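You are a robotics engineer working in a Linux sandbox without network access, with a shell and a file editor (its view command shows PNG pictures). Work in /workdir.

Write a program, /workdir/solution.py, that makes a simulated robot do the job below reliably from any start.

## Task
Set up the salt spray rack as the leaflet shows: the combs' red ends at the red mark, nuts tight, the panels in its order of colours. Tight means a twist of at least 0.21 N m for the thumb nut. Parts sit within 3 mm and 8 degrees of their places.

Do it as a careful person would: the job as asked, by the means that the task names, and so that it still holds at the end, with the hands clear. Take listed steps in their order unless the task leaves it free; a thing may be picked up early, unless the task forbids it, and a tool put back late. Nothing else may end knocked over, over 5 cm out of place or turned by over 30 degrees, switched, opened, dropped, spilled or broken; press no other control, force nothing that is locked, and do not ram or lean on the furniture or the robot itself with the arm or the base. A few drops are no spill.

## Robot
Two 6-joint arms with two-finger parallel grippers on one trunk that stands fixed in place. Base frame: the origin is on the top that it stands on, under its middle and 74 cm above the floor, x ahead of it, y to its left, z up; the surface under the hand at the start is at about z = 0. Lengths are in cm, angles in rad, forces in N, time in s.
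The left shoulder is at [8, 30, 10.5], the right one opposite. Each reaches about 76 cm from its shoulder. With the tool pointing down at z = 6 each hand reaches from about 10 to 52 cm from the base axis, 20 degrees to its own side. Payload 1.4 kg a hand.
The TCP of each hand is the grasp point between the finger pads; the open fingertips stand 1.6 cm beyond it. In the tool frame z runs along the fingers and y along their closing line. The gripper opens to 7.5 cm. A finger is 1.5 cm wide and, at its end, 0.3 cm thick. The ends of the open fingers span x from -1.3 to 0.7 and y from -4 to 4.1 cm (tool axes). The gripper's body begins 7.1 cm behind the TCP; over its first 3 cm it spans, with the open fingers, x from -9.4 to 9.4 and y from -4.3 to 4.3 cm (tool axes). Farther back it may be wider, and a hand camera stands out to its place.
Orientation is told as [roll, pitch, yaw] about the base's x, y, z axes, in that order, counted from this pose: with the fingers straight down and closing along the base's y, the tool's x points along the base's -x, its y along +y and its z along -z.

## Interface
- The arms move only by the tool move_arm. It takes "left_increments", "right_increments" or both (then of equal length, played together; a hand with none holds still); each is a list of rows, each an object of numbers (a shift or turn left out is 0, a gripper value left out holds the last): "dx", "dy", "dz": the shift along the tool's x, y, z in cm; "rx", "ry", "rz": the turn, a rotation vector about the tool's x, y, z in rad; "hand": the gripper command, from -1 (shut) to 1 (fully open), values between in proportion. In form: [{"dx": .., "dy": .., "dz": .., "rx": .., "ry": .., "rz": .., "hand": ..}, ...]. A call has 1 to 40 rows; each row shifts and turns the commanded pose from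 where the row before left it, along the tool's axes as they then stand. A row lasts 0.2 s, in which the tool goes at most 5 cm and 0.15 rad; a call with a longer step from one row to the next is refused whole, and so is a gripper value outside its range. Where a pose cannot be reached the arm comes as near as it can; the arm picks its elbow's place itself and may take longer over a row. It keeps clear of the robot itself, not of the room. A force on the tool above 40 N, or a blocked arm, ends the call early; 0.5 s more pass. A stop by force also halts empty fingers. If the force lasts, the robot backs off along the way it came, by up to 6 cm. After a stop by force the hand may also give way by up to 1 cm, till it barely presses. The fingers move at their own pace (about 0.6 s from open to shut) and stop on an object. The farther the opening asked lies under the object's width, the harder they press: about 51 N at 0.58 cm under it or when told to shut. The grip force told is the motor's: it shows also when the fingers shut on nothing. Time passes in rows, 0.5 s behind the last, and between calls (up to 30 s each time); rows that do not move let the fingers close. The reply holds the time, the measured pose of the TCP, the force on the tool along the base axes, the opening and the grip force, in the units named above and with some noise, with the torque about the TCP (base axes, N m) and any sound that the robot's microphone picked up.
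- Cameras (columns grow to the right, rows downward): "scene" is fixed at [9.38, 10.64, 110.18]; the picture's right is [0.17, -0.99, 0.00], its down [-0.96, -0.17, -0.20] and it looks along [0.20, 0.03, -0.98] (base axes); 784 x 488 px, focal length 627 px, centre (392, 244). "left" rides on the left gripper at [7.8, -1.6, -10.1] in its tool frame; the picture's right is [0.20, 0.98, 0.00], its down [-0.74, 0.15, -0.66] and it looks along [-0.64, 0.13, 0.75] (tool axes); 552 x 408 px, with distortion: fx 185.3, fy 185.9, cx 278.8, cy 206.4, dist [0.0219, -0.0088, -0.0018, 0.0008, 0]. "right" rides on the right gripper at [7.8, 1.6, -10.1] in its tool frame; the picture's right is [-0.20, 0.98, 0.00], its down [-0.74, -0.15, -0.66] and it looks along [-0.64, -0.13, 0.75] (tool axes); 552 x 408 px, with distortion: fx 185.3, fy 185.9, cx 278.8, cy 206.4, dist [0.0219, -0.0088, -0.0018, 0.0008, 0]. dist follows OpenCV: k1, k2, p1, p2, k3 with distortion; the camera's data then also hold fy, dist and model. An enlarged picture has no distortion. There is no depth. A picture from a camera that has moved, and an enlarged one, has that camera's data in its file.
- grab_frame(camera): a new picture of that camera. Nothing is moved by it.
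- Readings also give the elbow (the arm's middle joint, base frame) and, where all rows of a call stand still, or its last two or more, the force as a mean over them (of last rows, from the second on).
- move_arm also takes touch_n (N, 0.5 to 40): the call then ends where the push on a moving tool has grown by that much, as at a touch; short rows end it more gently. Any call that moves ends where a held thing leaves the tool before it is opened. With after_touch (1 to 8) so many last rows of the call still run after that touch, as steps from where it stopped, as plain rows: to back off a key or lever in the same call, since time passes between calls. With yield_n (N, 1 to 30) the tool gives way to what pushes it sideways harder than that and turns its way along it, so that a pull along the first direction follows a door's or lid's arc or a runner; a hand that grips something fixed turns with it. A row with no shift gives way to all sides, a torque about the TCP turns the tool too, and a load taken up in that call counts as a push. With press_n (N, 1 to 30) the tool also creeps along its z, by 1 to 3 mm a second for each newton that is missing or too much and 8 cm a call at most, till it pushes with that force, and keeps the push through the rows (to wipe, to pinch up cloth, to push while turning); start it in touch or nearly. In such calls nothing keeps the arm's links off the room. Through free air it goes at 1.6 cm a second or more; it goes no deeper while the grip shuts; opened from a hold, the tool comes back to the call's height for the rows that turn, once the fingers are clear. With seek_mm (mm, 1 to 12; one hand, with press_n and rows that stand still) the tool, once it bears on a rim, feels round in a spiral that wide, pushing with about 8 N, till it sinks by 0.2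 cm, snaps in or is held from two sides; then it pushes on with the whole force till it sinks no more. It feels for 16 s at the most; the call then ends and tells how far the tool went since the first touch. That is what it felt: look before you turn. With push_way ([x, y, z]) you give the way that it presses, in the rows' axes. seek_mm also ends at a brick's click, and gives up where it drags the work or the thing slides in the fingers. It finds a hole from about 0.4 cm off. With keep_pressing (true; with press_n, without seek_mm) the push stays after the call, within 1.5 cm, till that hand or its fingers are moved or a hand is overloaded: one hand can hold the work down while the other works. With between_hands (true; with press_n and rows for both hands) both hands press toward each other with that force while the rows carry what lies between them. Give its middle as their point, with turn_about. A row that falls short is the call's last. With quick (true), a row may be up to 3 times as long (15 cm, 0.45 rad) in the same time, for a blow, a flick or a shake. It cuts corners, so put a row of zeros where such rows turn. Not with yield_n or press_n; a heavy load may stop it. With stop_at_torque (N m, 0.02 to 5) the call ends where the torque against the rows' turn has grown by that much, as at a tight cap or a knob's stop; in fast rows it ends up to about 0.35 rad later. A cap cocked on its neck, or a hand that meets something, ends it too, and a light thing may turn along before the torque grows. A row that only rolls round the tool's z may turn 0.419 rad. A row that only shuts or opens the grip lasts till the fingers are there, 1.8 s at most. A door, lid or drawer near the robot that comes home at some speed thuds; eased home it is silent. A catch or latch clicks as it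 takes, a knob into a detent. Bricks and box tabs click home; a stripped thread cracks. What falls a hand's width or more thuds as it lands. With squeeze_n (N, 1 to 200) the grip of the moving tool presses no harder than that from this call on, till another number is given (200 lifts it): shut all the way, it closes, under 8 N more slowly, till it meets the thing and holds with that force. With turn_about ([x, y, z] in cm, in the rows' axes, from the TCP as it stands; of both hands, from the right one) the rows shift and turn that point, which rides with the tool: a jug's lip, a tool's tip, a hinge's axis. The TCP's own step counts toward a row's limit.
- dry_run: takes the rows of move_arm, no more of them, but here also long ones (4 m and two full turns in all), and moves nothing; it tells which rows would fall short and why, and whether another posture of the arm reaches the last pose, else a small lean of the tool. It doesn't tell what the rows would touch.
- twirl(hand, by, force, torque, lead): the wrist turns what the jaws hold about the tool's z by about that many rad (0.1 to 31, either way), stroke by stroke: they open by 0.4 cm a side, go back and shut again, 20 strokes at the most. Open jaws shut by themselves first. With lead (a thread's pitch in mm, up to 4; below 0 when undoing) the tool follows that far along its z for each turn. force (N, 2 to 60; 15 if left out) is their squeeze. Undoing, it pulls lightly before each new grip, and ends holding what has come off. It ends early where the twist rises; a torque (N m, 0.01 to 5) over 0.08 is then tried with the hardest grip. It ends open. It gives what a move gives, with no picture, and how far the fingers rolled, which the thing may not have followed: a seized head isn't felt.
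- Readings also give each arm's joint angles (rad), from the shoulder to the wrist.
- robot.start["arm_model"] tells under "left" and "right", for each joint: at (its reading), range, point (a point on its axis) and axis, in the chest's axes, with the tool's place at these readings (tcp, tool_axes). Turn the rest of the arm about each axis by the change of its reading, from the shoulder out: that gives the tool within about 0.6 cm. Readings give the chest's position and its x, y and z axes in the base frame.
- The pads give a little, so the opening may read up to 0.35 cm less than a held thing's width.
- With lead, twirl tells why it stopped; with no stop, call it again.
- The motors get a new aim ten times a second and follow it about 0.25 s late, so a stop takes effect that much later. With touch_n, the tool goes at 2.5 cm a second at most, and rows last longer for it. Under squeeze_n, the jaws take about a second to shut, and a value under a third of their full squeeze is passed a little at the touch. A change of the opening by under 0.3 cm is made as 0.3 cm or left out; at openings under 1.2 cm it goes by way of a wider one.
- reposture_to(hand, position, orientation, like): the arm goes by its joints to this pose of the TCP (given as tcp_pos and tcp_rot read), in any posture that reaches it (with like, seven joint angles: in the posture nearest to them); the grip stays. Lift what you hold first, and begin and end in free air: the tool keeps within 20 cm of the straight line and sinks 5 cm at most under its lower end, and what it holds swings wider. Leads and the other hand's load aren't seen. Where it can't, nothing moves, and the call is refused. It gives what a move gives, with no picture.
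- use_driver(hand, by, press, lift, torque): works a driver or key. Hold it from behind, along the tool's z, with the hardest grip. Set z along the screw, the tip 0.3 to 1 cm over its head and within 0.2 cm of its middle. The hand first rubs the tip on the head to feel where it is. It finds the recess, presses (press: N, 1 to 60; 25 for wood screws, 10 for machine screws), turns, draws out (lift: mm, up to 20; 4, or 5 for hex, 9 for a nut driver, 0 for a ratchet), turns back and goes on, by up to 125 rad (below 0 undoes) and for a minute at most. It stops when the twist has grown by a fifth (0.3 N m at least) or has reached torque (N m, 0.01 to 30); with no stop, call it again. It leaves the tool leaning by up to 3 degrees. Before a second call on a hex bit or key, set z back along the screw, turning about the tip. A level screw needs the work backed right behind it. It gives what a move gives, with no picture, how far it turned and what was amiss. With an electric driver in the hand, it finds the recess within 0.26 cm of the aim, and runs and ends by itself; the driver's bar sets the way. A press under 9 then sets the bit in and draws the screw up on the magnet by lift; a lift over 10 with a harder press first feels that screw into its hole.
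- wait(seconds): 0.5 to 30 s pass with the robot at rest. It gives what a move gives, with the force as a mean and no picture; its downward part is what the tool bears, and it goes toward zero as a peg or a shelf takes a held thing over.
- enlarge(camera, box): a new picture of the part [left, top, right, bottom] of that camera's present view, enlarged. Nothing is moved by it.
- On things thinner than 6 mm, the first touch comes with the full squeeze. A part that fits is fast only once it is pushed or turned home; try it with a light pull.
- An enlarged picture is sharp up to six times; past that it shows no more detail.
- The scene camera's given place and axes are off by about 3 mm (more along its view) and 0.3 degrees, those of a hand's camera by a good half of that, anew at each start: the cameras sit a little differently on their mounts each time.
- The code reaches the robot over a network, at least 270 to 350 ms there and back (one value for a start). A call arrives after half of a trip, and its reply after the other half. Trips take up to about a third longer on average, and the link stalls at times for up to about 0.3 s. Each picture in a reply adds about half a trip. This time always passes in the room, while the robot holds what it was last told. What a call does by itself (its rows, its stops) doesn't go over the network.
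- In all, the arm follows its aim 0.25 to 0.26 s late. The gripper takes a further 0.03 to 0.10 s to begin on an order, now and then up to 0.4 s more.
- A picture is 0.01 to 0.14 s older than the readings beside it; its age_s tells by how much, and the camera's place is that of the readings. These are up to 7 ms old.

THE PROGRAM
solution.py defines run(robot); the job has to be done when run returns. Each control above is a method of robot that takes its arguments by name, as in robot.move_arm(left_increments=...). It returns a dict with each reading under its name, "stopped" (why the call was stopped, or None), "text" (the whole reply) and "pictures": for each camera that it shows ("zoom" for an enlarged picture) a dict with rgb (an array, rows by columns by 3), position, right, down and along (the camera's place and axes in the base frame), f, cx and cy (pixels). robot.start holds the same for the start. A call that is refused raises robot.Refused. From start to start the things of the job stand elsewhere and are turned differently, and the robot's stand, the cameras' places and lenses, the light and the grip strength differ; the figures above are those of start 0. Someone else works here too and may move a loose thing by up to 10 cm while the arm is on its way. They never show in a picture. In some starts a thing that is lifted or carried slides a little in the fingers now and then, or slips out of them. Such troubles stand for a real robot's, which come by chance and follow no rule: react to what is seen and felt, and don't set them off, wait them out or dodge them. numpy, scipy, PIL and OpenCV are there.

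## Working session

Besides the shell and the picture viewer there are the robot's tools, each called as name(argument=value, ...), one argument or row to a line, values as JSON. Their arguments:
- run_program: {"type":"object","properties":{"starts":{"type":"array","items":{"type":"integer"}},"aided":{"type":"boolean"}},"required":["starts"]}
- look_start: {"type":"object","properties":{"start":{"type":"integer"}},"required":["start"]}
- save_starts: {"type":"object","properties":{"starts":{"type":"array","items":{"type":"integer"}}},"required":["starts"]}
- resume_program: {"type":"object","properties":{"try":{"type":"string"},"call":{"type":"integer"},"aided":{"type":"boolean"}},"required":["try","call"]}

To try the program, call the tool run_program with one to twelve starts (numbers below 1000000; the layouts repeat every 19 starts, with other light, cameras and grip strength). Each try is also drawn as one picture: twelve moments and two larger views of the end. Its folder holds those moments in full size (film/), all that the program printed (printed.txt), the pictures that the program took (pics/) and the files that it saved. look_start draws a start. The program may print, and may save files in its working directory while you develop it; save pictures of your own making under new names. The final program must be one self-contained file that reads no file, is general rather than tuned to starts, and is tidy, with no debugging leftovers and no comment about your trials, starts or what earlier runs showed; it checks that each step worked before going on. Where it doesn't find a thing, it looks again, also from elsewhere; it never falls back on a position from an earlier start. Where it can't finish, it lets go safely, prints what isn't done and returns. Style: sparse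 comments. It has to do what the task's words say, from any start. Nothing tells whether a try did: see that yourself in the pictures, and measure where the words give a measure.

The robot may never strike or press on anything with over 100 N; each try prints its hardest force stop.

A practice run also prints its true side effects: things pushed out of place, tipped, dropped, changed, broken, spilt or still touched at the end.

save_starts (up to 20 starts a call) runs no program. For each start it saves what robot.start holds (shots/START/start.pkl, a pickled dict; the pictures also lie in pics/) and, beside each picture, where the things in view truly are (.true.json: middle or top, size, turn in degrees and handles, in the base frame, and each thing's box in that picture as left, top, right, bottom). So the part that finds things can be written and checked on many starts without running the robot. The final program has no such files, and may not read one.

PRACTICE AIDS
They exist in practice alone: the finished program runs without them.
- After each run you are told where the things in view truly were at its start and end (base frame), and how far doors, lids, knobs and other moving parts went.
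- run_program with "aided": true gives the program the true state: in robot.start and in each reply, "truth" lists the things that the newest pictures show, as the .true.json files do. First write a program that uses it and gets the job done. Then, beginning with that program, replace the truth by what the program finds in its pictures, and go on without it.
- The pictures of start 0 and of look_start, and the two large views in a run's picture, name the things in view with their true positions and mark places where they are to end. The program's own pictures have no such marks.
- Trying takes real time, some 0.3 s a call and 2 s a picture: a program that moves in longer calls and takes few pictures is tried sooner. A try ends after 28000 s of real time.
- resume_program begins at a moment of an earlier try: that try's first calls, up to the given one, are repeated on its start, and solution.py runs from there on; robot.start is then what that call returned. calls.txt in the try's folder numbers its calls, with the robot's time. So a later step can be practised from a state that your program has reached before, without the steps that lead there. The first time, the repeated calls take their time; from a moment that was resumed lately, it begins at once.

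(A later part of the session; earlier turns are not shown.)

```bash
cd /workdir; cat src/p5_plan.py src/p6_grips.py
```

```text
# ---------------------------------------------------------------- keeping clear

LEVERS = np.array([32.0, 35, 30, 22, 15, 9])
FIXTURES = Shape("fixtures")
FIXTURES.solid(lathe([(5.6, 0), (5.6, 9)], n=12))
FIXTURES.solid(np.vstack([circle(4.2, 9, n=8), circle(5.5, 60, (-22, 0), 8)]))
FIXTURES.solid(box(61, 100, -150, 150, 0, 14))
FIXTURES.solid(box(75, 100, -150, 150, 0, 100))
for _y in (-30, 30):
    FIXTURES.solid(box(2.3, 9.7, _y - 10.2, _y + 10.2, 0, 0.8))
UNSEEN = Shape("unseen")
UNSEEN.solid(box(-10, 80, -150, 150, 0, 12))
UNSEEN.solid(box(52, 80, -150, 150, 0, 30))


def between(X, r, Y, R):
    """The least distance between two sets of balls."""
    X, Y = X.astype(np.float32), Y.astype(np.float32)
    squares = (X * X).sum(-1)[..., None] - 2 * X @ np.swapaxes(Y, -1, -2) + (Y * Y).sum(-1)[..., None, :]
    return (np.sqrt(np.maximum(squares, 0)) - (R + r[:, None]).astype(np.float32)).min((-1, -2))


class Room:
    """Clearance of an arm and its load; the load may touch what is in touch (None being the table)."""

    def __init__(self, world, arm, without=None, touch=(), partner=None):
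        self.arm, self.wall = arm, world.table[1] + 8
        self.balls = arm_balls(arm.side, 0.0)
        own = len(self.balls)
        if arm.held and arm.held is not without:
            B = arm.held.shape.balls
            self.balls = np.vstack([self.balls, np.c_[apply(arm.held.local, B[:, :3]), B[:, 3], np.full(len(B), 6)]])
        index = np.arange(len(self.balls))
        self.carried, self.solids = index >= own, []
        self.finger = np.select([index < len(FINGER.balls), index < 2 * len(FINGER.balls)], [1, -1], 0)
        self.add(FIXTURES, np.eye(4))
        if not world.surveyed:
            self.add(UNSEEN, np.eye(4), self.balls[:, 4] < 2)
        for thing in world.known():
            if thing is not without and thing is not arm.held:
                self.add(thing.shape, thing.pose, self.carried & (thing in touch))
        self.on_table = None in touch
        other = world.other(arm)
        column = np.c_[np.linspace(other.root - 7 * UP, other.root + 2 * UP, 3), np.full(3, 5.5)]
        self.other = np.vstack([world.balls(other, other.q if partner is None else partner)[:, :4], column])

    def add(self, shape, pose, exempt=np.False_):
        for S, V in zip(shape.solids, shape.corners):
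            V = apply(pose, V)
            self.solids.append((S @ inv(pose), V.min(0), V.max(0), exempt))

    def points(self, Q, opening=None):
        F = self.arm.true_frames(np.atleast_2d(Q))
        X = np.empty((len(F), len(self.balls), 3))
        for link in np.unique(self.balls[:, 4]):
            on = self.balls[:, 4] == link
            X[:, on] = apply(F[:, int(link)], self.balls[on, :3])
        half = np.reshape(self.arm.width if opening is None else opening, (-1, 1)) / 2
        return X + self.finger[:, None] * (half * F[:, 6, :3, 1])[:, None], F

    def gaps(self, X, r, cap, exempting=True):
        """The distance of each set of balls from the things in the room."""
        gap = np.minimum(self.wall - X[..., 1] - r, cap)
        low, high = X.min(0) - r[:, None] - cap, X.max(0) + r[:, None] + cap
        for planes, lo, hi, exempt in self.solids:
            near = np.flatnonzero(((high > lo) & (low < hi)).all(1) & ~(exempt if exempting else np.False_))
            if len(near):
                Y = X[:, near]
                outside = np.maximum(lo - Y, Y - hi).max(2)
                i, j = np.nonzero(outside - r[near] < cap)
                d = np.maximum((Y[i, j] @ planes[:, :3].T + planes[:, 3]).max(1), outside[i, j]) - r[near[j]]
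                gap[i, near[j]] = np.minimum(gap[i, near[j]], d)
        return gap.min(1)

    def clearance(self, Q, cap=4.0, opening=None):
        X, F = self.points(Q, opening)
        r, hand = self.balls[:, 3], self.balls[:, 4] == 6
        height = X[..., 2] - r + 99 * (self.carried & self.on_table)
        height += np.abs(self.finger) * np.interp(height, (0.05, 0.2, 1.2), (0, 0.7, 0))
        gap = np.minimum(height.min(1), self.gaps(X, r, cap))
        read = self.arm.frames(np.atleast_2d(Q))  # the robot keeps clear of itself by its readings
        Y = apply(read[:, 6] @ inv(F[:, 6]), X[:, hand])
        for a, b, radius in ((self.arm.root * [1, 1, 0], self.arm.root, 5.4), (read[:, 1, None, :3, 3], read[:, 2, None, :3, 3], 3.9)):
            t = np.clip(((Y - a) * (b - a)).sum(-1) / ((b - a) ** 2).sum(-1), 0, 1)
            gap = np.minimum(gap, (norm(Y - a - t[..., None] * (b - a), axis=-1) - radius - r[hand]).min(1))
        C, R = self.other[:, :3], self.other[:, 3]
        reach = r[:, None, None] + R[:, None] + cap
        close = ((X.max(0)[:, None] + reach > C) & (X.min(0)[:, None] - reach < C)).all(2)
        mine, theirs = close.any(1), close.any(0)
        if mine.any():
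            gap = np.minimum(gap, between(X[:, mine], r[mine], C[theirs], R[theirs]))
        return gap

    def route(self, start, goal):
        """Joint waypoints that keep clear, the more so the farther they are from both ends."""
        ends = np.array([start, goal])
        tight, tips = self.clearance(ends), self.arm.true_tool(ends)

        def spare(Q):
            away = norm(self.arm.true_tool(Q)[:, None, :3, 3] - tips[:, :3, 3], axis=2)
            return self.clearance(Q, 2.5) - np.minimum((np.minimum(tight, 0.8 * tight) - 0.05 + 0.2 * away).min(1), 2.2)

        for count in (60, 200, 600):
            t = np.clip(RNG.uniform(-0.4, 1.4, (count, 1)), 0, 1)
            lift = RNG.uniform(0, 1, (count, 1)) ** 2 * [0, -0.55, -0.35, 0, 0, 0]
            noise = RNG.normal(size=(count, 6)) * RNG.choice([0.03, 0.1, 0.3], (count, 1))
            drawn = start + t * (goal - start) + lift + noise
            end = RNG.integers(2, size=count)
            raised, room = self.arm.reach(shift(*(RNG.normal(size=(3, count)) * 2 + RNG.uniform(2, 14, count) * UP[:, None]))
                                          @ tips[end] @ ry(RNG.normal(size=count) * 0.3))
            nodes = np.clip(np.vstack([drawn, raised[room > 0]]), LOW, HIGH)
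            nodes = np.vstack([ends, nodes[spare(nodes) > 0]])
            X = self.points(nodes)[0]
            lowness = ramp((X[..., 2] - self.balls[:, 3]).min(1), 13, 4)
            length = norm((nodes[:, None] - nodes) * LEVERS, axis=2)
            cost = length * (1 + lowness + lowness[:, None]) + 4
            checked = np.zeros(cost.shape, bool)
            for _ in range(count * 2):
                total, before = dijkstra(cost, indices=0, return_predecessors=True)
                if total[1] > 1e5:
                    break
                chain = [1]
                while chain[0] != 0:
                    chain.insert(0, before[chain[0]])
                for i, j in zip(chain, chain[1:]):
                    if not checked[i, j]:
                        checked[i, j] = checked[j, i] = True
                        if spare(np.linspace(nodes[i], nodes[j], int(length[i, j] / 1.2) + 3)[1:-1]).min() < 0:
                            cost[i, j] = cost[j, i] = 1e6
                            break
                else:
                    return nodes[chain]
        raise Trouble(f"no clear way for the {self.arm.name} arm")

    def paced(self, corners):
        """Rows along a route, shorter where there is little room."""
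        rows = []
        for a, b in zip(corners, corners[1:]):
            length = norm((b - a) * LEVERS)
            s = np.linspace(0, length, int(length / 0.7) + 3)
            Q = np.linspace(a, b, len(s))
            pace = np.minimum(0.5 + self.clearance(Q), 1.5 + 0.6 * np.minimum(s, length - s))
            time = np.r_[0, np.cumsum(np.diff(s) / np.maximum(pace[1:], 0.6))]
            marks = np.linspace(0, time[-1], int(time[-1]) + 2)[1:]
            rows += list(a + np.interp(marks, time, s / max(length, 1e-9))[:, None] * (b - a))
        return rows



# ---------------------------------------------------------------- grips

class Handling:
    """How a part is held and set in: its grips (tool poses in its frame), and how deep and exact its seat is."""

    def __init__(self, shape, squeeze, depth, tolerance, relays):
        self.shape, self.squeeze, self.depth = shape, squeeze, depth
        self.tolerance = np.array(tolerance) * np.repeat([1, DEG], 3)
        self.relays = np.array([shape.rests[i] for i in relays])
        self.twins = rz(np.arange(0, 360, 15) * DEG) if shape.round else np.array(shape.twins)
        self.rows = []

    def add(self, frame, width, pitches, beyond, cost=0.0, per_pitch=0.3, final=180, skews=(0,)):
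        """Grips that close along the frame's y, with its origin so far beyond the TCP.

        Those pitched by more than final cannot set the part in; skewed fingers turn it as they shut."""
        hand = arm_balls(0, min(width + 1.0, OPEN))
        hand = hand[hand[:, 4] == 6]
        for pitch, flip in itertools.product(pitches, (0,) if self.shape.round else (0, np.pi)):
            G = ry(pitch * DEG) @ rz(flip) @ DOWN @ shift(z=-beyond)
            X = apply(frame @ G, hand[:, :3])
            if min(((X @ S[:, :3].T + S[:, 3]).max(1) - hand[:, 3]).min() for S in self.shape.solids) > 0.1:
                self.rows += [(frame @ G, frame @ rz(skew * DEG) @ G, width, width + abs(skew) / 25,
                               cost + per_pitch * abs(pitch) / 30 + abs(skew) / 7, 0 if abs(pitch) <= final else np.inf)
                              for skew in skews]
        self.grips, self.approaches, self.widths, self.spans, self.costs, self.final = map(np.array, zip(*self.rows))


def make_handling():
    comb = Handling(COMB, 200, 0.5, (0.07, 0.05, 0.12, 1.5, 0.4, 0.15), [0])
    for x in (-9, -6, -3, -1.5, 0, 1.5, 3, 6, 9):
        comb.add(shift(x, 0, 2.05), 1.2, range(-40, 41, 10), 0.7, 0.04 * x * x, 0.5, final=180 if abs(x) < 7 else -1)
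    for x, k in itertools.product((-7, -3, 3, 7), (-1, 1)):
        comb.add(shift(x, 0, 1.6) @ rx(k * np.pi / 2), 3.2, range(-30, 31, 15), 1.35, 2 + 0.04 * x * x, final=-1)
    bar = Handling(BAR, 200, 2.5, (0.07, 0.07, 0.15, 1.2, 1.2, 1.5), [0])
    for y, (beyond, cost) in itertools.product((-2.6, -1.5, -0.75, 0, 0.75, 1.5, 2.6), ((1.37, 0), (1.6, 0.6))):
        bar.add(shift(y=y) @ rz(np.pi / 2), 2.0, range(-40, 41, 10), beyond, cost + 0.3 * abs(y), 0.5,
                skews=(0,) if cost or abs(y) == 0.75 else (-25, 0, 25))
    for y in (-2, 0, 2):
        bar.add(shift(y=y) @ ry(np.pi / 2) @ rz(np.pi / 2), 1.0, range(-45, 46, 15), 1.2, 2, final=-1)
    nut = Handling(NUT, 200, 0.8, (0.05, 0.05, 0.12, 1.0, 1.0, 4), [0, 1, 2])
    nut.add(shift(z=1.1), 2.8, range(-180, 180, 15), 1.1, 0, 0.5, final=0)
    nut.add(shift(z=0.8) @ rx(np.pi / 2), 1.6, (0,), 1.0, 2, final=-1)
    cylinder = Handling(CYLINDER, 25, 0.55, (0.06, 0.06, 0.12, 1.0, 1.0, 4), [0])
    for z, cost in ((8.4, 0), (7, 0.2), (5.5, 0.5), (3, 1)):
        cylinder.add(shift(z=z), 2.9, range(-130, 131, 10), 0.3, cost, 0.2)
    funnel = Handling(FUNNEL, 15, 4.4, (0.08, 0.08, 0.12, 1.0, 1.0, 4), [2])
    funnel.add(shift(z=7.4), 5.8, range(-180, 180, 5), 0.5, 0, 0.2)
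    funnel.add(shift(z=1.8), 0.8, [k * p for k in (-1, 1) for p in range(80, 181, 20)], 0.9, 1, 0, final=-1)
    panel = Handling(PANEL, 200, 2.55, (0.06, 0.1, 0.15, 0.8, 1.0, 0.7), [])
    for y, z, cost in ((0, 8.7, 0), (1.1, 8.7, 0.1), (2.2, 8.7, 0.3), (2.8, 7.8, 1), (2.2, 7, 0.6), (2.2, 5, 1), (2.2, 2.5, 2)):
        for k in (-1, 1) if y else (1,):
            pitches = [p for p in range(-176, 180, 8) if np.sin(p * DEG) * -k * y / 3.5 + np.cos(p * DEG) * (z - 5) / 5 > 0.3]
            panel.add(shift(0, k * y, z) @ rz(np.pi / 2), 0.2, pitches, 0.7, cost, 0.2)
    panel.add(shift(z=9), 7.0, range(-50, 51, 10), 0.7, 14, 0.2)
    return {h.shape: h for h in (comb, bar, nut, cylinder, funnel, panel)}


HANDLING = make_handling()
BACK, LET_GO = 3.5, 0.6
Place = namedtuple("Place", "parent pose depth")
Way = namedtuple("Way", "cost arm family twin opening")


class Slot:
    """A panel's place, in line with the slots of both combs as these sit in their grooves."""

    def __init__(self, world, x):
        self.parent, self.depth, self.combs, self.x = world.base, HANDLING[PANEL].depth, world.all(COMB), x

    @property
    def pose(self):
        a, b = (np.clip(c.local[0, 3], -0.15, 0.15) for c in sorted(self.combs, key=lambda c: -c.local[1, 3]))
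        return shift(self.x + (a + b) / 2, STUD_Y, PLATE + 0.8) @ rz((b - a) / (GROOVES[0] - GROOVES[1])) @ ry(LEAN)


def frame_of(place):
    return place.parent.pose @ place.pose if place.parent else place.pose


def lift_for(place):
    return (place.depth + 1.2) * frame_of(place)[:3, 2] if place.parent else 3 * UP


def lift_of(thing):
    """The shift that takes a thing clear of where it lies."""
    if isinstance(thing.parent, Thing):
        return (HANDLING[thing.shape].depth + 1.2) * thing.pose[:3, 2] * np.sign(thing.pose[2, 2])
    return 3 * UP


def strain(arm, T, lift):
    """Joint angles at, behind and above tool poses, and a cost for nearness to limits and for a low camera."""
    q, room = arm.reach(np.stack([T, T @ shift(z=-BACK), shift(*lift) @ T]))
    room, height = room.min(0), T[..., 2, :3] @ arm.camera.local[:3, 3]
    return q, np.where(room > 0.03, 1.2 * ramp(room, 0.3, 0.03) + 1.5 * ramp(height, 8, 0), np.inf)


def first(items):
    return items[0]


class Planner:
    """Finds the next move that brings a part toward its place: directly, by way of a rest or from hand to hand.

    A plan is its cost, the first grip and what is then to be done with the part."""

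    def __init__(self, world, thing, chance):
        self.world, self.thing, self.chance = world, thing, chance
        self.handling = HANDLING[thing.shape]
        self.grips = self.handling.grips.copy()
        self.holder = thing.parent if isinstance(thing.parent, Arm) else None
        if self.holder:
            self.grips[self.holder.family] = inv(thing.local)
        self.rooms = {arm: Room(world, arm, without=thing, partner=REST) for arm in world.arms}

    def ways(self, arm, pose, grips, spans, costs, lift, gaps, limit):
        """For each grip the cheapest way to use it on the part at a pose; costs only rank the grips."""
        families = np.flatnonzero(np.isfinite(costs))
        q, cost = strain(arm, (pose @ self.handling.twins)[:, None] @ grips[families], lift)
        rank = (cost + costs[families] - 0.4 * RNG.gumbel(size=cost.shape)).ravel()
        j, i = np.unravel_index(np.argsort(rank)[:min(limit, np.isfinite(rank).sum())], cost.shape)
        found = {}
        for gap, extra in gaps if len(i) else ():
            opening = np.minimum(spans[families[i]] + gap, OPEN)
            clear = np.min([self.rooms[arm].clearance(Q[j, i], 1.5, opening) for Q in q], 0)
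            total = cost[j, i] + extra + 2 * ramp(clear, 1.0, 0.1) + self.chance * RNG.uniform(size=len(i))
            for k in np.flatnonzero(clear > 0.08):
                way = Way(total[k], arm, families[i[k]], j[k], opening[k])
                found[way.family] = min(way, found.get(way.family, way), key=first)
        return found

    def taking(self, arm, pose, costs, lift, limit):
        return self.ways(arm, pose, self.handling.approaches, self.handling.spans, costs, lift, ((2.0, 0), (1.1, 0.8)), limit)

    def leaving(self, arm, pose, costs, lift, limit):
        return self.ways(arm, pose, self.grips, self.handling.widths, costs, lift, ((LET_GO, 0),), limit)

    def costs(self, ways):
        costs = self.handling.costs + np.inf
        costs[list(ways)] = [w.cost + self.handling.costs[w.family] for w in ways.values()]
        return costs

    def starts(self, arm, costs, limit):
        if self.holder:
            return {arm.family: Way(0.0, arm, arm.family, 0, 0)} if arm is self.holder else {}
        return self.taking(arm, self.thing.pose, costs, lift_of(self.thing), limit)

    def plan(self, place):
        arms, h = self.world.arms, self.handling
        target, lift, options = frame_of(place), lift_for(place), [(np.inf, None, None)]
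        for limit in (200, 500, 1500):
            ends = {arm: self.leaving(arm, target, h.costs + h.final, lift, limit) for arm in arms}
            if self.holder:
                only = np.where(np.arange(len(h.costs)) == self.holder.family, h.final, np.inf)
                ends[self.holder].update(self.leaving(self.holder, target, only, lift, limit))
            for arm in arms:
                options += [(start.cost + ends[arm][f].cost + h.costs[f], start, (place, h.twins[ends[arm][f].twin]))
                            for f, start in self.starts(arm, self.costs(ends[arm]), limit // 2).items() if f in ends[arm]]
            if min(options, key=first)[0] > 6:
                starts = {arm: self.starts(arm, h.costs, limit) for arm in arms}
                options += self.relays(starts, ends, limit // 6)
                if min(options, key=first)[0] > 14 and self.thing.shape is not NUT:
                    for giver, taker in (arms, arms[::-1]):
                        options += self.handovers(starts[giver], ends[taker], 30 * limit)
            if len(options) > 1:
                return min(options, key=first)
        return None

    def aside(self, point):
        """A plan to put the part down well away from a point."""
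        starts = {arm: self.starts(arm, self.handling.costs, 400) for arm in self.world.arms}
        options = [(cost + extra + 8 * ramp(norm(frame_of(place)[:2, 3] - point[:2]), 18, 5), start, (place, rest @ twin))
                   for extra, place, rest in self.stopovers([starts], point)
                   for cost, start, twin in self.settings(starts, place, rest, 60)]
        return min(options, key=first, default=None)

    def draw(self, ways, size):
        costs = self.costs(ways)
        odds = np.exp(-0.7 * (costs - costs.min()))
        families = RNG.choice(len(costs), size, p=odds / odds.sum())
        return families, costs[families], RNG.integers(len(self.handling.twins), size=size)

    def holders(self):
        """Slots and sockets in which the part can wait, with what that costs."""
        world, shape = self.world, self.thing.shape
        places = []
        if shape is PANEL:
            places = [(4, Slot(world, x)) for x in SLOTS]
            places += [(8, Place(world.block, shift(x, 0, 0.6), 2.0)) for x in BLOCK_SLOTS]
        if shape is FUNNEL:
            places = [(3, Place(world.all(STAND)[0], shift(x, 0, 1.0), 3.8)) for x in (-4.5, 4.5)]
        taken = [t.pose[:3, 3] for t in world.all(shape) if t.known and not isinstance(t.parent, Arm)]
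        return [(cost, place, np.eye(4)) for cost, place in places
                if place.parent.known and all(norm(frame_of(place)[:3, 3] - p) > 2 for p in taken)]

    def stopovers(self, sides, avoid=None):
        """Places to put the part down that promise to suit the grips of all these sides."""
        h, balls, count = self.handling, self.thing.shape.balls, 700
        if not len(h.relays):
            return self.holders()
        y = np.clip(RNG.normal(size=count) * RNG.choice([10, 35], count), self.world.table[0] + 12, self.world.table[1] - 12)
        spots = shift(RNG.uniform(8, 50, count), y) @ rz(RNG.uniform(0, 2 * np.pi, count))
        rests = h.relays[RNG.integers(len(h.relays), size=count)]
        X = apply(spots @ rests, balls[:, :3])
        gap = self.rooms[self.world.arms[0]].gaps(X, balls[:, 3], 3.0, exempting=False)
        free = (gap > 1.5) & (X[..., 0].min(1) > 0) & (np.abs(X[..., 1]).max(1) < 75)
        for point, distance in [(arm.root, 9) for arm in self.world.arms] + [(avoid, 12)] * (avoid is not None):
            free &= norm(X[..., :2] - point[:2], axis=2).min(1) > distance
        spots, rests, crowding = spots[free], rests[free], ramp(gap[free], 3, 1.5)
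        guess = crowding
        for side in sides:
            least = np.full(len(spots), np.inf)
            for arm, ways in side.items():
                if ways and len(spots):
                    families, costs, twins = self.draw(ways, (len(spots), 20))
                    T = (spots @ rests)[:, None] @ h.twins[twins] @ self.grips[families]
                    least = np.minimum(least, (strain(arm, T, 3 * UP)[1] + costs).min(1))
            guess = guess + least
        return self.holders() + [(3 + crowding[k], Place(None, spots[k], 0.0), rests[k])
                                 for k in np.argsort(guess)[:min(8, np.isfinite(guess).sum())]]

    def settings(self, starts, place, rest, limit):
        h = self.handling
        for arm, ways in starts.items():
            costs = self.costs(ways) + (h.final if place.parent else 0)
            for family, way in self.leaving(arm, frame_of(place) @ rest, costs, lift_for(place), limit).items():
                yield way.cost + costs[family], ways[family], h.twins[way.twin]

    def relays(self, starts, ends, limit):
        for extra, place, rest in self.stopovers([starts, ends]):
            down = min(self.settings(starts, place, rest, limit), key=first, default=None)
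            up = [way.cost + self.costs(ways)[family] for arm, ways in ends.items() if down and ways for family, way
                  in self.taking(arm, frame_of(place) @ rest, self.costs(ways), lift_for(place), limit).items()]
            if up:
                yield extra + down[0] + min(up), down[1], (place, rest @ down[2])

    def handovers(self, starts, ends, count):
        if not starts or not ends:
            return
        giver, taker, h = next(iter(starts.values())).arm, next(iter(ends.values())).arm, self.handling
        (a, cost_a, _), (b, cost_b, twins) = self.draw(starts, count), self.draw(ends, count)
        Q = RNG.uniform([0.4, -0.6, -0.8, -1.6, -1.0, -1.7], [1.4, 0.7, 1.0, -0.25, 1.0, 1.7], (count, 6))
        A = giver.true_tool(Q * [-giver.side, 1, 1, 1, 1, 1])
        B = A @ inv(self.grips[a]) @ h.twins[twins] @ h.approaches[b]
        (qa, strain_a), (qb, strain_b) = strain(giver, A, 0 * UP), strain(taker, B, 0 * UP)
        cost = cost_a + cost_b + 0.5 * (strain_a + strain_b) + ramp(A[:, 2, 3], 20, 40)
        k = RNG.permutation(np.flatnonzero(np.isfinite(cost) & (A[:, 2, 3] > 14) & (h.spans == h.widths)[b]))[:count // 12]
        if not len(k):
            return
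        opening = np.minimum(h.widths[b[k]] + 2.0, OPEN)
        give, take, clear = self.rooms[giver], self.rooms[taker], np.full(len(k), 2.0)
        for i, j in ((0, 0), (0, 1), (1, 0)):
            n = np.flatnonzero(clear > 0.5)
            X, Y = give.points(qa[i, k[n]], h.widths[a[k[n]]] + 1.2)[0], take.points(qb[j, k[n]], opening[n])[0]
            clear[n] = np.minimum.reduce([clear[n], between(X, give.balls[:, 3], Y, take.balls[:, 3]),
                                          X[..., 2].min(1) - 6, Y[..., 2].min(1) - 6]) if len(n) else 0
        total = 8 + cost[k] + 3 * ramp(clear, 2, 0.5)
        for n in [n for n in np.argsort(total) if clear[n] > 0.5][:8]:
            i, carried = k[n], apply(A[k[n]] @ inv(self.grips[a[k[n]]]), h.shape.balls[:, :3])
            alone = [Room(self.world, arm, self.thing, partner=REST * [0, 3, 1, 1, 1, 1]).clearance(q[:2, i], 2.0).min()
                     for arm, q in ((giver, qa), (taker, qb))]
            if min(*alone, give.gaps(carried[None], h.shape.balls[:, 3], 2.0, exempting=False)[0]) > 1.5:
                yield total[n], starts[a[i]], (A[i], Way(0.0, taker, b[i], twins[i], opening[n]))


def next_move(world, parts, place, fixed, chance):
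    """A thing and a plan for it: the handiest of some equal parts, or else a loose thing that is in the way."""
    held = [arm.held for arm in world.arms if arm.held]
    if held and held[0] not in parts:
        return held[0], Planner(world, held[0], chance).aside(held[0].last[:3, 3])
    parts = held or [t for t in parts if t.known]
    plans = [(thing, plan) for thing in parts if (plan := Planner(world, thing, chance).plan(place))]
    if plans:
        return min(plans, key=lambda p: p[1][0])
    if held:
        return held[0], Planner(world, held[0], chance).aside(held[0].last[:3, 3])
    points = np.array([t.pose[:3, 3] for t in parts] + [frame_of(place)[:3, 3]])
    loose = [(norm(points - t.pose[:3, 3], axis=1).min(), t) for t in world.known()
             if t.shape in HANDLING and t.parent is None and t not in parts + fixed]
    for distance, other in sorted(loose, key=first)[:3]:
        pose, other.local = other.local, None
        helps = distance < 18 and any(Planner(world, thing, chance).plan(place) for thing in parts)
        other.local = pose
        if helps and (plan := Planner(world, other, chance).aside(pose[:3, 3])):
            return other, plan
    return parts[0], Planner(world, parts[0], chance).aside(parts[0].pose[:3, 3])
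```

```bash
cd /workdir; sed -n 1,290p src/p7_job.py
```

```text
# ---------------------------------------------------------------- the job

COLOURS = {"red": (0.6, 0, -1.1), "blue": (-0.3, 0.38, -1.0), "green": (-0.55, -0.3, -0.75),
           "gold": (0.1, -0.45, -0.7), "silver": (-0.1, -0.02, -0.7), "black": (-0.05, -0.03, -1.35)}

THREAD, PITCH, TIGHT = 0.7, 0.125, 0.35
NUT_GRIP, NUT_OPENING, NUT_STEP = 2.45, 3.7, 0.13


def name_colours(tints):
    """Gives six tints one name each, or None if that is in doubt."""
    if tints[:, 3].min() < 40:
        return None
    cost = (((tints[:, None, :3] / tints[:, None, 3:] - np.array(list(COLOURS.values()))) * [1, 1, 0.5]) ** 2).sum(2)
    orders = np.array(list(itertools.permutations(range(6))))
    totals = cost[np.arange(6), orders].sum(1)
    best, second = np.argsort(totals)[:2]
    return [list(COLOURS)[i] for i in orders[best]] if totals[second] - totals[best] > 0.06 else None


def around(point, radius):
    return point + box(-radius, radius, -radius, radius, -0.5 * radius, 0.5 * radius)


def moved(shape, A, B):
    corners = np.vstack(shape.corners)
    return norm(apply(A, corners) - apply(B, corners), axis=1).max()


class Job:
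    def __init__(self, robot):
        self.robot, self.world = robot, World(robot)
        self.arms, self.base = self.world.arms, self.world.base
        self.placed, self.order = {}, None

    # ------------------------------------------------------------ moving

    def travel(self, arm, q, touch=()):
        room = Room(self.world, arm, touch=touch)
        arm.follow(room.paced(room.route(arm.q, q)))

    def glide(self, arm, poses, step=0.8, learn=False):
        """Moves the tool along straight lines through some poses."""
        rows, last = [], arm.true_tool()
        for pose in poses:
            d = untwist(inv(last) @ pose)
            count = int(max(norm(d[:3]), 12 * norm(d[3:])) / step) + 1
            rows += [blend(last, pose, t) for t in np.arange(1, count + 1) / count]
            last = pose
        Q, room = arm.reach(np.array(rows))
        if room[-1] < -0.03:
            raise Trouble(f"out of reach of the {arm.name} arm")
        arm.follow(np.clip(Q, LOW, HIGH), learn)

    def stand_off(self, arm, pose, distances):
        """Goes to the first of the poses at these distances that is in reach and clear."""
        Q, room = arm.reach(np.array([pose(d) for d in distances]))
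        clear = Room(self.world, arm).clearance(Q, 1.0)
        good = np.flatnonzero((room > 0.01) & (clear >= clear[-1] - 0.05))
        if not len(good):
            raise Trouble(f"out of reach of the {arm.name} arm")
        self.travel(arm, Q[good[0]])
        return distances[good[0]]

    def park(self, arm):
        if np.abs(arm.q - REST).max() > 0.1:
            self.travel(arm, REST)

    # ------------------------------------------------------------ looking

    def look(self, camera, points=None, things=None):
        picture = self.world.shoot(camera, points)
        seen = self.world.review(picture, things)
        if things is None:
            if not self.world.surveyed:
                self.world.measure_table(picture)
            self.world.search_all(picture)
        return seen

    def viewpoint(self, point):
        """An empty arm and joint angles from which its camera sees a point well."""
        options = []
        for arm in self.arms:
            if not arm.held:
                Q = RNG.uniform([-1.7, -0.9, -0.8, -1.3, -0.7, -1.8], [1.7, 0.9, 1.0, -0.15, 0.7, 1.8], (8000, 6))
                T = arm.true_tool(Q)
                Y = apply(inv(T @ arm.camera.local), point[None])[:, 0]
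                U, rise = arm.camera.lens.pixels(Y), unit((T @ arm.camera.local)[:, :3, 3] - point)[:, 2]
                good = (Y[:, 2] > 10) & (np.abs(U - [276, 105]) < [150, 60]).all(1) & (T[:, 2, 3] > 14)
                cost = np.abs(norm(Y, axis=1) - 24) + 15 * np.abs(rise - 0.8) + RNG.uniform(0, 12, len(Q))
                best = np.flatnonzero(good)[np.argsort(cost[good])[:30]]
                if len(best):
                    options += [(cost[i], arm, Q[i]) for i in best[Room(self.world, arm).clearance(Q[best]) > 3]]
        for _, arm, q in sorted(options, key=first):
            pose = arm.true_tool(q) @ arm.camera.local
            if not self.world.cover(arm.camera, pose=pose).hides(apply(inv(pose), point[None] + 3 * UP))[0]:
                return arm, q
        return min(options, key=first)[1:] if options else None

    def look_at(self, point, radius):
        choice = self.viewpoint(point)
        if choice is None:
            return self.look(self.world.cameras["scene"], around(point, 2 * radius))
        arm, q = choice
        if not self.world.other(arm).held:
            self.park(self.world.other(arm))
        if not arm.held:
            arm.open(OPEN)
        self.travel(arm, q)
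        seen = self.look(arm.camera)
        return {**seen, **{t: s for t, s in self.look(arm.camera, around(point, radius)).items() if s is not None}}

    def look_round(self, wanted, tries):
        """Looks from here and there, most of all where little has been seen, till these things are found."""
        world = self.world
        for _ in range(tries):
            unsure = [t for t in wanted if t.known and t.sightings < 2]
            if unsure:
                self.look_at(unsure[0].pose[:3, 3], 10)
            elif all(t.known for t in wanted):
                return
            else:
                odds = world.interest ** 2 * world.over_table(world.cells)
                self.look_at(world.cells[RNG.choice(len(odds), p=odds / odds.sum())], 12)

    def survey(self):
        world, scene = self.world, self.world.cameras["scene"]
        for arm in self.arms:
            arm.resync()
            arm.follow([arm.q + [0, -0.15, -0.1, 0, 0, 0], REST])
        self.look(scene)
        for y in np.linspace(world.table[0] + 25, world.table[1] - 25, 3):
            self.look(scene, box(5, 58, y - 20, y + 20, 0, 5))
        for arm in self.arms:
            for swing in (-0.85, 0, 0.85):
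                q = REST + [swing * arm.side, 0, 0, 0, 0, 0]
                if Room(world, arm).clearance(q)[0] > 2 and (swing <= 0 or abs(world.table[arm.side > 0]) > 60):
                    self.travel(arm, q)
                    self.look(arm.camera)
            self.park(arm)
        self.look_round(world.things, 14)
        world.surveyed = True

    def colour_order(self):
        """Reads the leaflet's row of panels from the red end, and names the panels."""
        world, panels = self.world, self.world.all(PANEL)
        for _ in range(8):
            order, names = name_colours(world.leaflet.tints), name_colours(np.array([p.tints[0] for p in panels]))
            if order and names:
                for panel, name in zip(panels, names):
                    panel.colour = name
                self.order = [panels[names.index(colour)] for colour in order]
                return
            self.look_round([world.leaflet, world.block], 10)
            thing, point = (world.block, 6 * UP) if order else (world.leaflet, LEAFLET.patches[3][0])
            if thing.known:
                self.look_at(apply(thing.pose, point[None])[0], 10)
        raise Trouble("the colours cannot be told")

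    # ------------------------------------------------------------ taking

    def grasp(self, thing, way):
        world, arm, handling = self.world, way.arm, HANDLING[thing.shape]
        approach, planned = handling.twins[way.twin] @ handling.approaches[way.family], thing.pose

        def goal(back):
            return thing.pose @ approach @ shift(z=-back)

        def check(seen):
            if True not in seen and thing.known and not isinstance(thing.parent, Arm):
                world.doubt(thing)
            if True not in seen or not thing.known or moved(thing.shape, planned, thing.pose) > 1.3:
                raise Trouble(f"the {thing} is not where it was")

        def close_look():
            return self.look(arm.camera, around(goal(-1)[:3, 3], 3.5), [thing]).get(thing)

        def settle(back):
            return arm.settle(arm.reach(goal(back))[0], shift(z=0.8), np.array([0.12, 0.09, 0.12, 0.02, 0.03, 0.02]), 4)

        arm.open(way.opening)
        back = self.stand_off(arm, goal, (7, 5, BACK))
        check([self.look(arm.camera).get(thing), thing.known and close_look()])
        above = goal(BACK)
        try:
            tight = way.opening - handling.spans[way.family] < 1.5
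            self.glide(arm, [goal(back - 0.7), goal(2.5 if tight else 1.5)], learn=True)
            check([close_look() is not False])
            if tight:
                settle(2.5)
            self.glide(arm, [goal(0)], 0.5)
            if settle(0) > 4:
                raise Trouble(f"the fingers do not get round the {thing}")
            arm.shut(handling.squeeze)
            if abs(arm.width + 0.1 - handling.widths[way.family]) > 0.45:
                raise Trouble(f"the fingers missed the {thing}")
        except Trouble:
            arm.open(way.opening)
            self.glide(arm, [above])
            raise
        slip = untwist(inv(goal(0)) @ arm.true_tool()) * [1, 0, 1, 0, 1, 0]
        G, thing.last = handling.grips[way.family], thing.pose
        A = adjoint(G @ shift(z=0.8))
        world.put(thing, arm, inv(G @ twist(slip)), A @ spread([0.15, 0.03, 0.15], [1, 2, 1]) @ A.T)
        arm.held, arm.family = thing, way.family

    def check_hold(self, arm):
        """Makes sure that the part is in the hand, and sees how."""
        thing = arm.held
        for leeway, points in ((1, None), (3, around(arm.true_tool()[:3, 3], 6)), (6, None)):
            if self.world.observe(self.world.shoot(arm.camera, points), thing, leeway):
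                return
        raise Trouble(f"the {thing} is not seen in the hand")

    def pick(self, thing, way):
        self.park(self.world.other(way.arm))
        lift = lift_of(thing)
        self.grasp(thing, way)
        self.glide(way.arm, [shift(*lift) @ way.arm.true_tool()], 0.6)
        self.check_hold(way.arm)

    def let_go(self, arm, thing):
        """Opens as wide as there is room for, and draws back."""
        arm.held = None
        poses = arm.true_tool() @ shift(z=-np.array([0, 1, 2, BACK]))
        room, Q = Room(self.world, arm, without=thing), arm.reach(poses)[0]
        width = min(arm.width, HANDLING[thing.shape].widths.max()) + 0.1
        gaps = [gap for gap in (2.0, 1.2) if room.clearance(Q, 1.0, width + gap).min() > 0.35]
        arm.open(width + max(gaps, default=LET_GO))
        self.glide(arm, poses[-1:])

    def hand_over(self, thing, pose, way):
        giver = thing.parent
        self.park(way.arm)
        self.travel(giver, giver.reach(pose)[0])
        self.check_hold(giver)
        self.grasp(thing, way)
        self.let_go(giver, thing)
        self.check_hold(way.arm)
        self.park(giver)

    # ------------------------------------------------------------ setting down

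    def offset(self, thing, place):
        """A part's pose in its place's frame, turned to the nearest pose that looks the same."""
        M = inv(frame_of(place)) @ thing.pose
        if thing.shape.round:
            return M @ rz(-np.arctan2(M[1, 0] - M[0, 1], M[0, 0] + M[1, 1]))
        return max(M @ np.array(thing.shape.twins), key=np.trace)

    def height(self, thing, place):
        """How far the highest point of a part's underside is above where it belongs."""
        return (apply(self.offset(thing, place), thing.shape.feet) - thing.shape.feet)[:, 2].max()

    def seated(self, thing, place, within=0.25):
        M = self.offset(thing, place)
        return (norm(M[:2, 3]) < within + (0 if thing.shape is PANEL else 0.15) and norm(untwist(M)[3:]) < 6 * DEG
                and abs(self.height(thing, place)) < within + 0.3 * (M[2, 3] < 0))

    def watch(self, arm, thing, place):
        """Close looks at a part and its seat."""
        things = [place.parent, *self.world.children(place.parent), *([thing] if thing.parent is arm else [])]
        F = frame_of(place) @ shift(z=place.depth)
        spots = {COMB: [(-11, 0, 1, 5), (11, 0, 1, 5)], PANEL: [(0, 0, 1.5, 5)], FUNNEL: [(0, 0, 1.5, 5)]}
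        seen = [self.look(arm.camera, around(apply(F, np.array([s[:3]]))[0], s[3]), things)
                for s in spots.get(thing.shape, [(0, 0, 0, 4.5)])]
        return any(s.get(thing) for s in seen)

    def steer(self, arm, thing, place, goal, looks):
        """Corrects the arm, and looks again while that takes much, till the part in hand is at its goal."""
        tolerance = HANDLING[thing.shape].tolerance
        for _ in range(max(looks, 1)):
            if looks and not self.watch(arm, thing, place):
                self.check_hold(arm)
            frame = inv(goal()) @ frame_of(place) @ shift(z=(inv(frame_of(place)) @ goal() @ thing.local)[2, 3])
            error = np.abs(untwist(inv(arm.true_tool() @ frame) @ goal() @ frame) / tolerance).max()
            arm.settle(arm.reach(goal())[0], frame, 0.8 * tolerance)
            if error < 2.5:
                return

    def bring(self, arm, thing, place, twin):
        """Carries a part to just above its seat; returns the tool's pose for any height of the part."""
        def goal(height):
            return frame_of(place) @ shift(z=height) @ twin @ inv(thing.local)

        self.park(self.world.other(arm))
        planned = frame_of(place)
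        above = self.stand_off(arm, goal, place.depth + np.array([4, 2.5, 1.2]))
```

```bash
cd /workdir; sed -n 290,560p src/p7_job.py
```

```text
        above = self.stand_off(arm, goal, place.depth + np.array([4, 2.5, 1.2]))
        seen = self.look(arm.camera)
        if not seen.get(thing):
            self.check_hold(arm)
        if place.parent:
            if not place.parent.known or seen.get(place.parent) is False or moved(thing.shape, planned, frame_of(place)) > 1.3:
                raise Trouble(f"the {place.parent} is not where it was")
            self.watch(arm, thing, place)
        self.glide(arm, [goal(above - 0.5), goal(place.depth + 0.55)], 0.6, learn=True)
        return goal

    def set_down(self, thing, place, twin):
        arm, world = thing.parent, self.world
        self.glide(arm, [self.bring(arm, thing, place, twin)(-0.15)], 0.3)
        pose = frame_of(place) @ twin
        pose[:2, 3] = thing.pose[:2, 3]
        world.put(thing, None, pose, world.on_table(thing.shape, pose, 0.3, 2))
        arm.relax()
        self.let_go(arm, thing)
        self.look(arm.camera)

    def enter(self, arm, thing, place, goal):
        """Feels for the seat's mouth, aiming anew by the place and the height of each touch."""
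        feet, (bias, aim, lead) = apply(thing.local, thing.shape.feet), np.zeros((3, 3))

        def hover():
            q = arm.reach(shift(*(aim + lead)) @ goal(place.depth))[0]
            return arm.true_tool(q - arm.lowering(q, feet, 0.3))

        for attempt in range(12):
            self.steer(arm, thing, place, hover, 0 if attempt % 3 else 4)
            start, axes = arm.q, frame_of(place)[:3, :3]
            drop = self.offset(thing, place)[2, 3] - place.depth + 0.75
            arm.follow([start + arm.lowering(start, feet.mean(0)[None], drop)], learn=False)
            short = self.height(thing, place) - place.depth
            if short < -0.17:
                return
            lead = np.clip(lead - 0.5 * axes[:, :2] @ (self.offset(thing, place)[:2, 3] - aim @ axes[:, :2]), -0.15, 0.15)
            # The camera judges distance worst, so a touch at the wrong height tells of an error along its view.
            sight = unit(apply(arm.true_tool(), feet).mean(0) - arm.camera.pose[:3, 3])
            bias = 0.5 * (bias + sight * np.clip(short, -0.1, 0.15) / min(sight @ axes[:, 2], -0.6))
            aim = bias + axes[:, :2] @ RNG.normal(size=2) * min(0.03 * attempt, 0.12)
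            arm.follow([start], learn=False)
        raise Trouble(f"the {thing} does not go into its place")

    def push_home(self, arm, thing, place, goal):
        """Goes down step by step as long as the part follows; True if it ends in its seat."""
        free = [1, thing.shape is not PANEL]
        across = shift(*frame_of(place)[:3, :2] @ (np.clip(self.offset(thing, place)[:2, 3], -0.1, 0.1) * free))
        for step in itertools.count(0.9, 0.4):
            height = self.offset(thing, place)[2, 3]
            self.glide(arm, [across @ goal(max(height - step, -0.3))], 0.3)
            if height - step < -0.3 or self.offset(thing, place)[2, 3] > height - 0.25:
                break
        for further in (0.7, 0):
            self.world.loosen(thing, 0.1 * self.world.slack(thing))
            self.watch(arm, thing, place)
            if self.seated(thing, place):
                return True
            if further:
                self.glide(arm, [across @ goal(max(self.offset(thing, place)[2, 3] - 1.2, -further))], 0.3)
        return False

    def insert(self, thing, place, twin):
        arm = thing.parent
        goal = self.bring(arm, thing, place, twin)
        try:
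            for _ in range(3):
                self.enter(arm, thing, place, goal)
                if self.push_home(arm, thing, place, goal):
                    return self.leave(arm, thing, place)
                self.draw_out(arm, thing, place, 0.5)
            raise Trouble(f"the {thing} does not go down in its place")
        except Trouble:
            if arm.held:
                self.draw_out(arm, thing, place, 1.2)
            raise

    def draw_out(self, arm, thing, place, clear):
        rise = place.depth + clear - self.offset(thing, place)[2, 3]
        self.glide(arm, [shift(*frame_of(place)[:3, 2] * rise) @ arm.true_tool()], 0.4)

    def leave(self, arm, thing, place):
        arm.relax()
        self.world.attach(thing, place.parent)
        self.world.loosen(thing, spread(0.06, 1.5 if thing.shape is not COMB else 0.2))
        if thing.shape is NUT:
            arm.held = None
            return
        self.let_go(arm, thing)
        if not self.watch(arm, thing, place) and not self.look(arm.camera).get(thing):
            self.world.forget(thing)
            raise Trouble(f"the {thing} is not seen in its place")

    # ------------------------------------------------------------ nuts

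    def sweep(self, arm, nut, place):
        """The turns about the stud, in clockwise order, through which the hand is clear down to the last stroke."""
        angles = np.arange(0, 2 * np.pi, NUT_STEP)
        Q, room = arm.reach(frame_of(place) @ shift(z=NUT_GRIP - THREAD) @ rz(angles) @ DOWN)
        clear = Room(self.world, arm, without=nut, partner=REST).clearance(Q, 1.0, NUT_OPENING)
        order = np.argsort(-Q[:, 5])
        good = ((room > 0.04) & (clear > 0.02))[order]
        runs = [run for run in np.split(np.arange(len(order)), np.flatnonzero(np.diff(good)) + 1) if good[run[0]]]
        return angles[order[max(runs, key=len)]] if runs else []

    def twist_on(self, arm, Q, friction):
        """One stroke, in small steps from the first resistance on; returns the twist and how far it turned."""
        start = arm.q
        try:
            arm.follow(Q[1:], learn=False, stop_at_torque=0.15)
        except Stopped:
            if arm.width < 2:
                raise
        twists = [0.0, arm.torque[2] - friction]
        for q in Q[Q[:, 5] < arm.q[5] - 0.5 * NUT_STEP]:
            if np.mean(twists[-2:]) >= TIGHT:
                break
            arm.follow([q], learn=False)
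            twists.append(arm.torque[2] - friction)
        return np.mean(twists[-2:]), start[5] - arm.q[5]

    def tighten(self, nut, place):
        def grips(angles, lower=0.0):
            return frame_of(place) @ shift(z=self.offset(nut, place)[2, 3] + NUT_GRIP - lower) @ rz(angles) @ DOWN

        def near(arm):
            return norm(arm.true_tool()[:3, 3] - nut.pose[:3, 3]) < NUT_GRIP + 1

        arm, angles = max(((a, self.sweep(a, nut, place)) for a in self.arms), key=lambda s: len(s[1]) + 15 * near(s[0]) * (len(s[1]) > 6))
        if len(angles) < 4:
            raise Trouble("there is no room to turn the nut")
        other = self.world.other(arm)
        if near(other):
            self.let_go(other, nut)
        arm.open(NUT_OPENING)
        now = np.abs(arm.reach(grips(angles))[0] - arm.q).max(1)
        if not near(arm) or now.min() > 0.15:
            if near(arm):
                self.let_go(arm, nut)
            self.park(other)
            self.stand_off(arm, lambda back: grips(angles[-1], -back), (BACK, 2.0))
            self.look(arm.camera)
            self.watch(arm, nut, place)
            self.glide(arm, [grips(angles[-1])], 0.5)
        total, frictions = 0.0, [0.12]
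        for stroke in itertools.count():
            Q = arm.reach(grips(angles, -0.1))[0]
            arm.follow(Q[max(np.abs(Q - arm.q).max(1).argmin(), 1)::-1], learn=False)
            frictions.append(-arm.torque[2])
            if stroke % 3 == 0:
                self.world.loosen(nut, spread([0.02, 0.02, 0.1], 0.3))
                self.watch(arm, nut, place)
            arm.settle(arm.reach(grips(angles[0]))[0], shift(z=1.3), np.array([0.15, 0.2, 0.15, 0.03, 0.03, 0.1]), 4)
            arm.shut(200)
            if abs(arm.width - 2.7) > 0.3:
                raise Trouble("the fingers missed the nut")
            caught = self.offset(nut, place)[2, 3] < -0.3 and total < 45
            twist, turned = self.twist_on(arm, arm.reach(grips(angles, 0 if caught else 0.15))[0], max(np.median(frictions), 0.1))
            total += turned
            nut.local = shift(z=-min(turned * PITCH / (2 * np.pi), max(self.offset(nut, place)[2, 3] + THREAD, 0))) @ nut.local
            arm.relax(NUT_OPENING)
            if twist >= TIGHT or total > 70:
                break
        self.let_go(arm, nut)
        self.world.loosen(nut, spread([0.02, 0.02, 0.15], 0.3))
        self.watch(arm, nut, place)
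        if twist < TIGHT or self.offset(nut, place)[2, 3] > 0.3 - THREAD:
            raise Trouble("the nut is not tight on its bar")

    # ------------------------------------------------------------ the steps

    def sits(self, thing, place):
        if not thing.known or isinstance(thing.parent, Arm):
            return False
        if thing.shape is NUT:
            return norm(self.offset(thing, place)[:2, 3]) < 0.4 and -1 < self.offset(thing, place)[2, 3] < 0.4
        return self.seated(thing, place, 0.3)

    def advance(self, parts, place, chance):
        """Makes the next move that brings one of some equal parts nearer to a place."""
        self.look_round([self.base], 10)
        if not any(t.known for t in parts):
            self.look_round(parts, 10)
        if not self.base.known or not any(t.known for t in parts):
            raise Trouble(f"the base or a {parts[0]} is not found")
        thing, plan = next_move(self.world, parts, place, list(self.placed), chance)
        if not plan:
            raise Trouble(f"no way to bring the {thing} to its place")
        _, way, (where, how) = plan
        if not isinstance(thing.parent, Arm):
            self.pick(thing, way)
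        elif isinstance(how, Way):
            self.hand_over(thing, where, how)
        elif where.parent:
            self.insert(thing, where, how)
        else:
            self.set_down(thing, where, how)

    def deliver(self, parts, place):
        for move in range(30):
            try:
                for thing in parts:
                    if self.sits(thing, place):
                        if thing.shape is NUT:
                            self.tighten(thing, place)
                        self.placed[thing] = place
                        return
                self.advance(parts, place, 0.2 + 0.3 * max(move - 1, 0))
            except Trouble as trouble:
                print("trying anew:", trouble)
                self.recover()
        raise Trouble(f"a {parts[0]} could not be put in its place")

    def recover(self):
        """Finds out what the hands still hold, and gets them clear."""
        for arm in self.arms:
            thing = arm.held
            if thing and (thing.parent is not arm or not self.holds(arm)):
                arm.held = None
                if thing.parent is arm:
                    self.world.forget(thing)

    def holds(self, arm):
        arm.play([arm.command])
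        return arm.width > max(HANDLING[arm.held.shape].widths[arm.family] - 0.6, 0.04)

    def fit_all(self, shape):
        for pose in SEATS[shape]:
            if not any(np.allclose(p.pose, pose) for p in self.placed.values()):
                self.deliver([t for t in self.world.all(shape) if t not in self.placed], Place(self.base, pose, HANDLING[shape].depth))

    def fit_panels(self):
        """Fills the slots from the far end, but leaves for later a panel that is hard to get at."""
        while waiting := [(p, Slot(self.world, x)) for p, x in zip(self.order, SLOTS) if p not in self.placed]:
            options = []
            for panel, slot in waiting[::-1]:
                plan = panel.known and self.base.known and Planner(self.world, panel, 0.2).plan(slot)
                options.append((plan[0] if plan else np.inf, panel, slot))
                if options[-1][0] < 6:
                    break
            _, panel, slot = min(options, key=first)
            self.deliver([panel], slot)

    def work(self):
        if not self.world.surveyed:
            self.survey()
        if not self.order:
            self.colour_order()
        for shape in (COMB, BAR, NUT):
            self.fit_all(shape)
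        self.fit_panels()
        for shape in (CYLINDER, FUNNEL):
            self.fit_all(shape)
```

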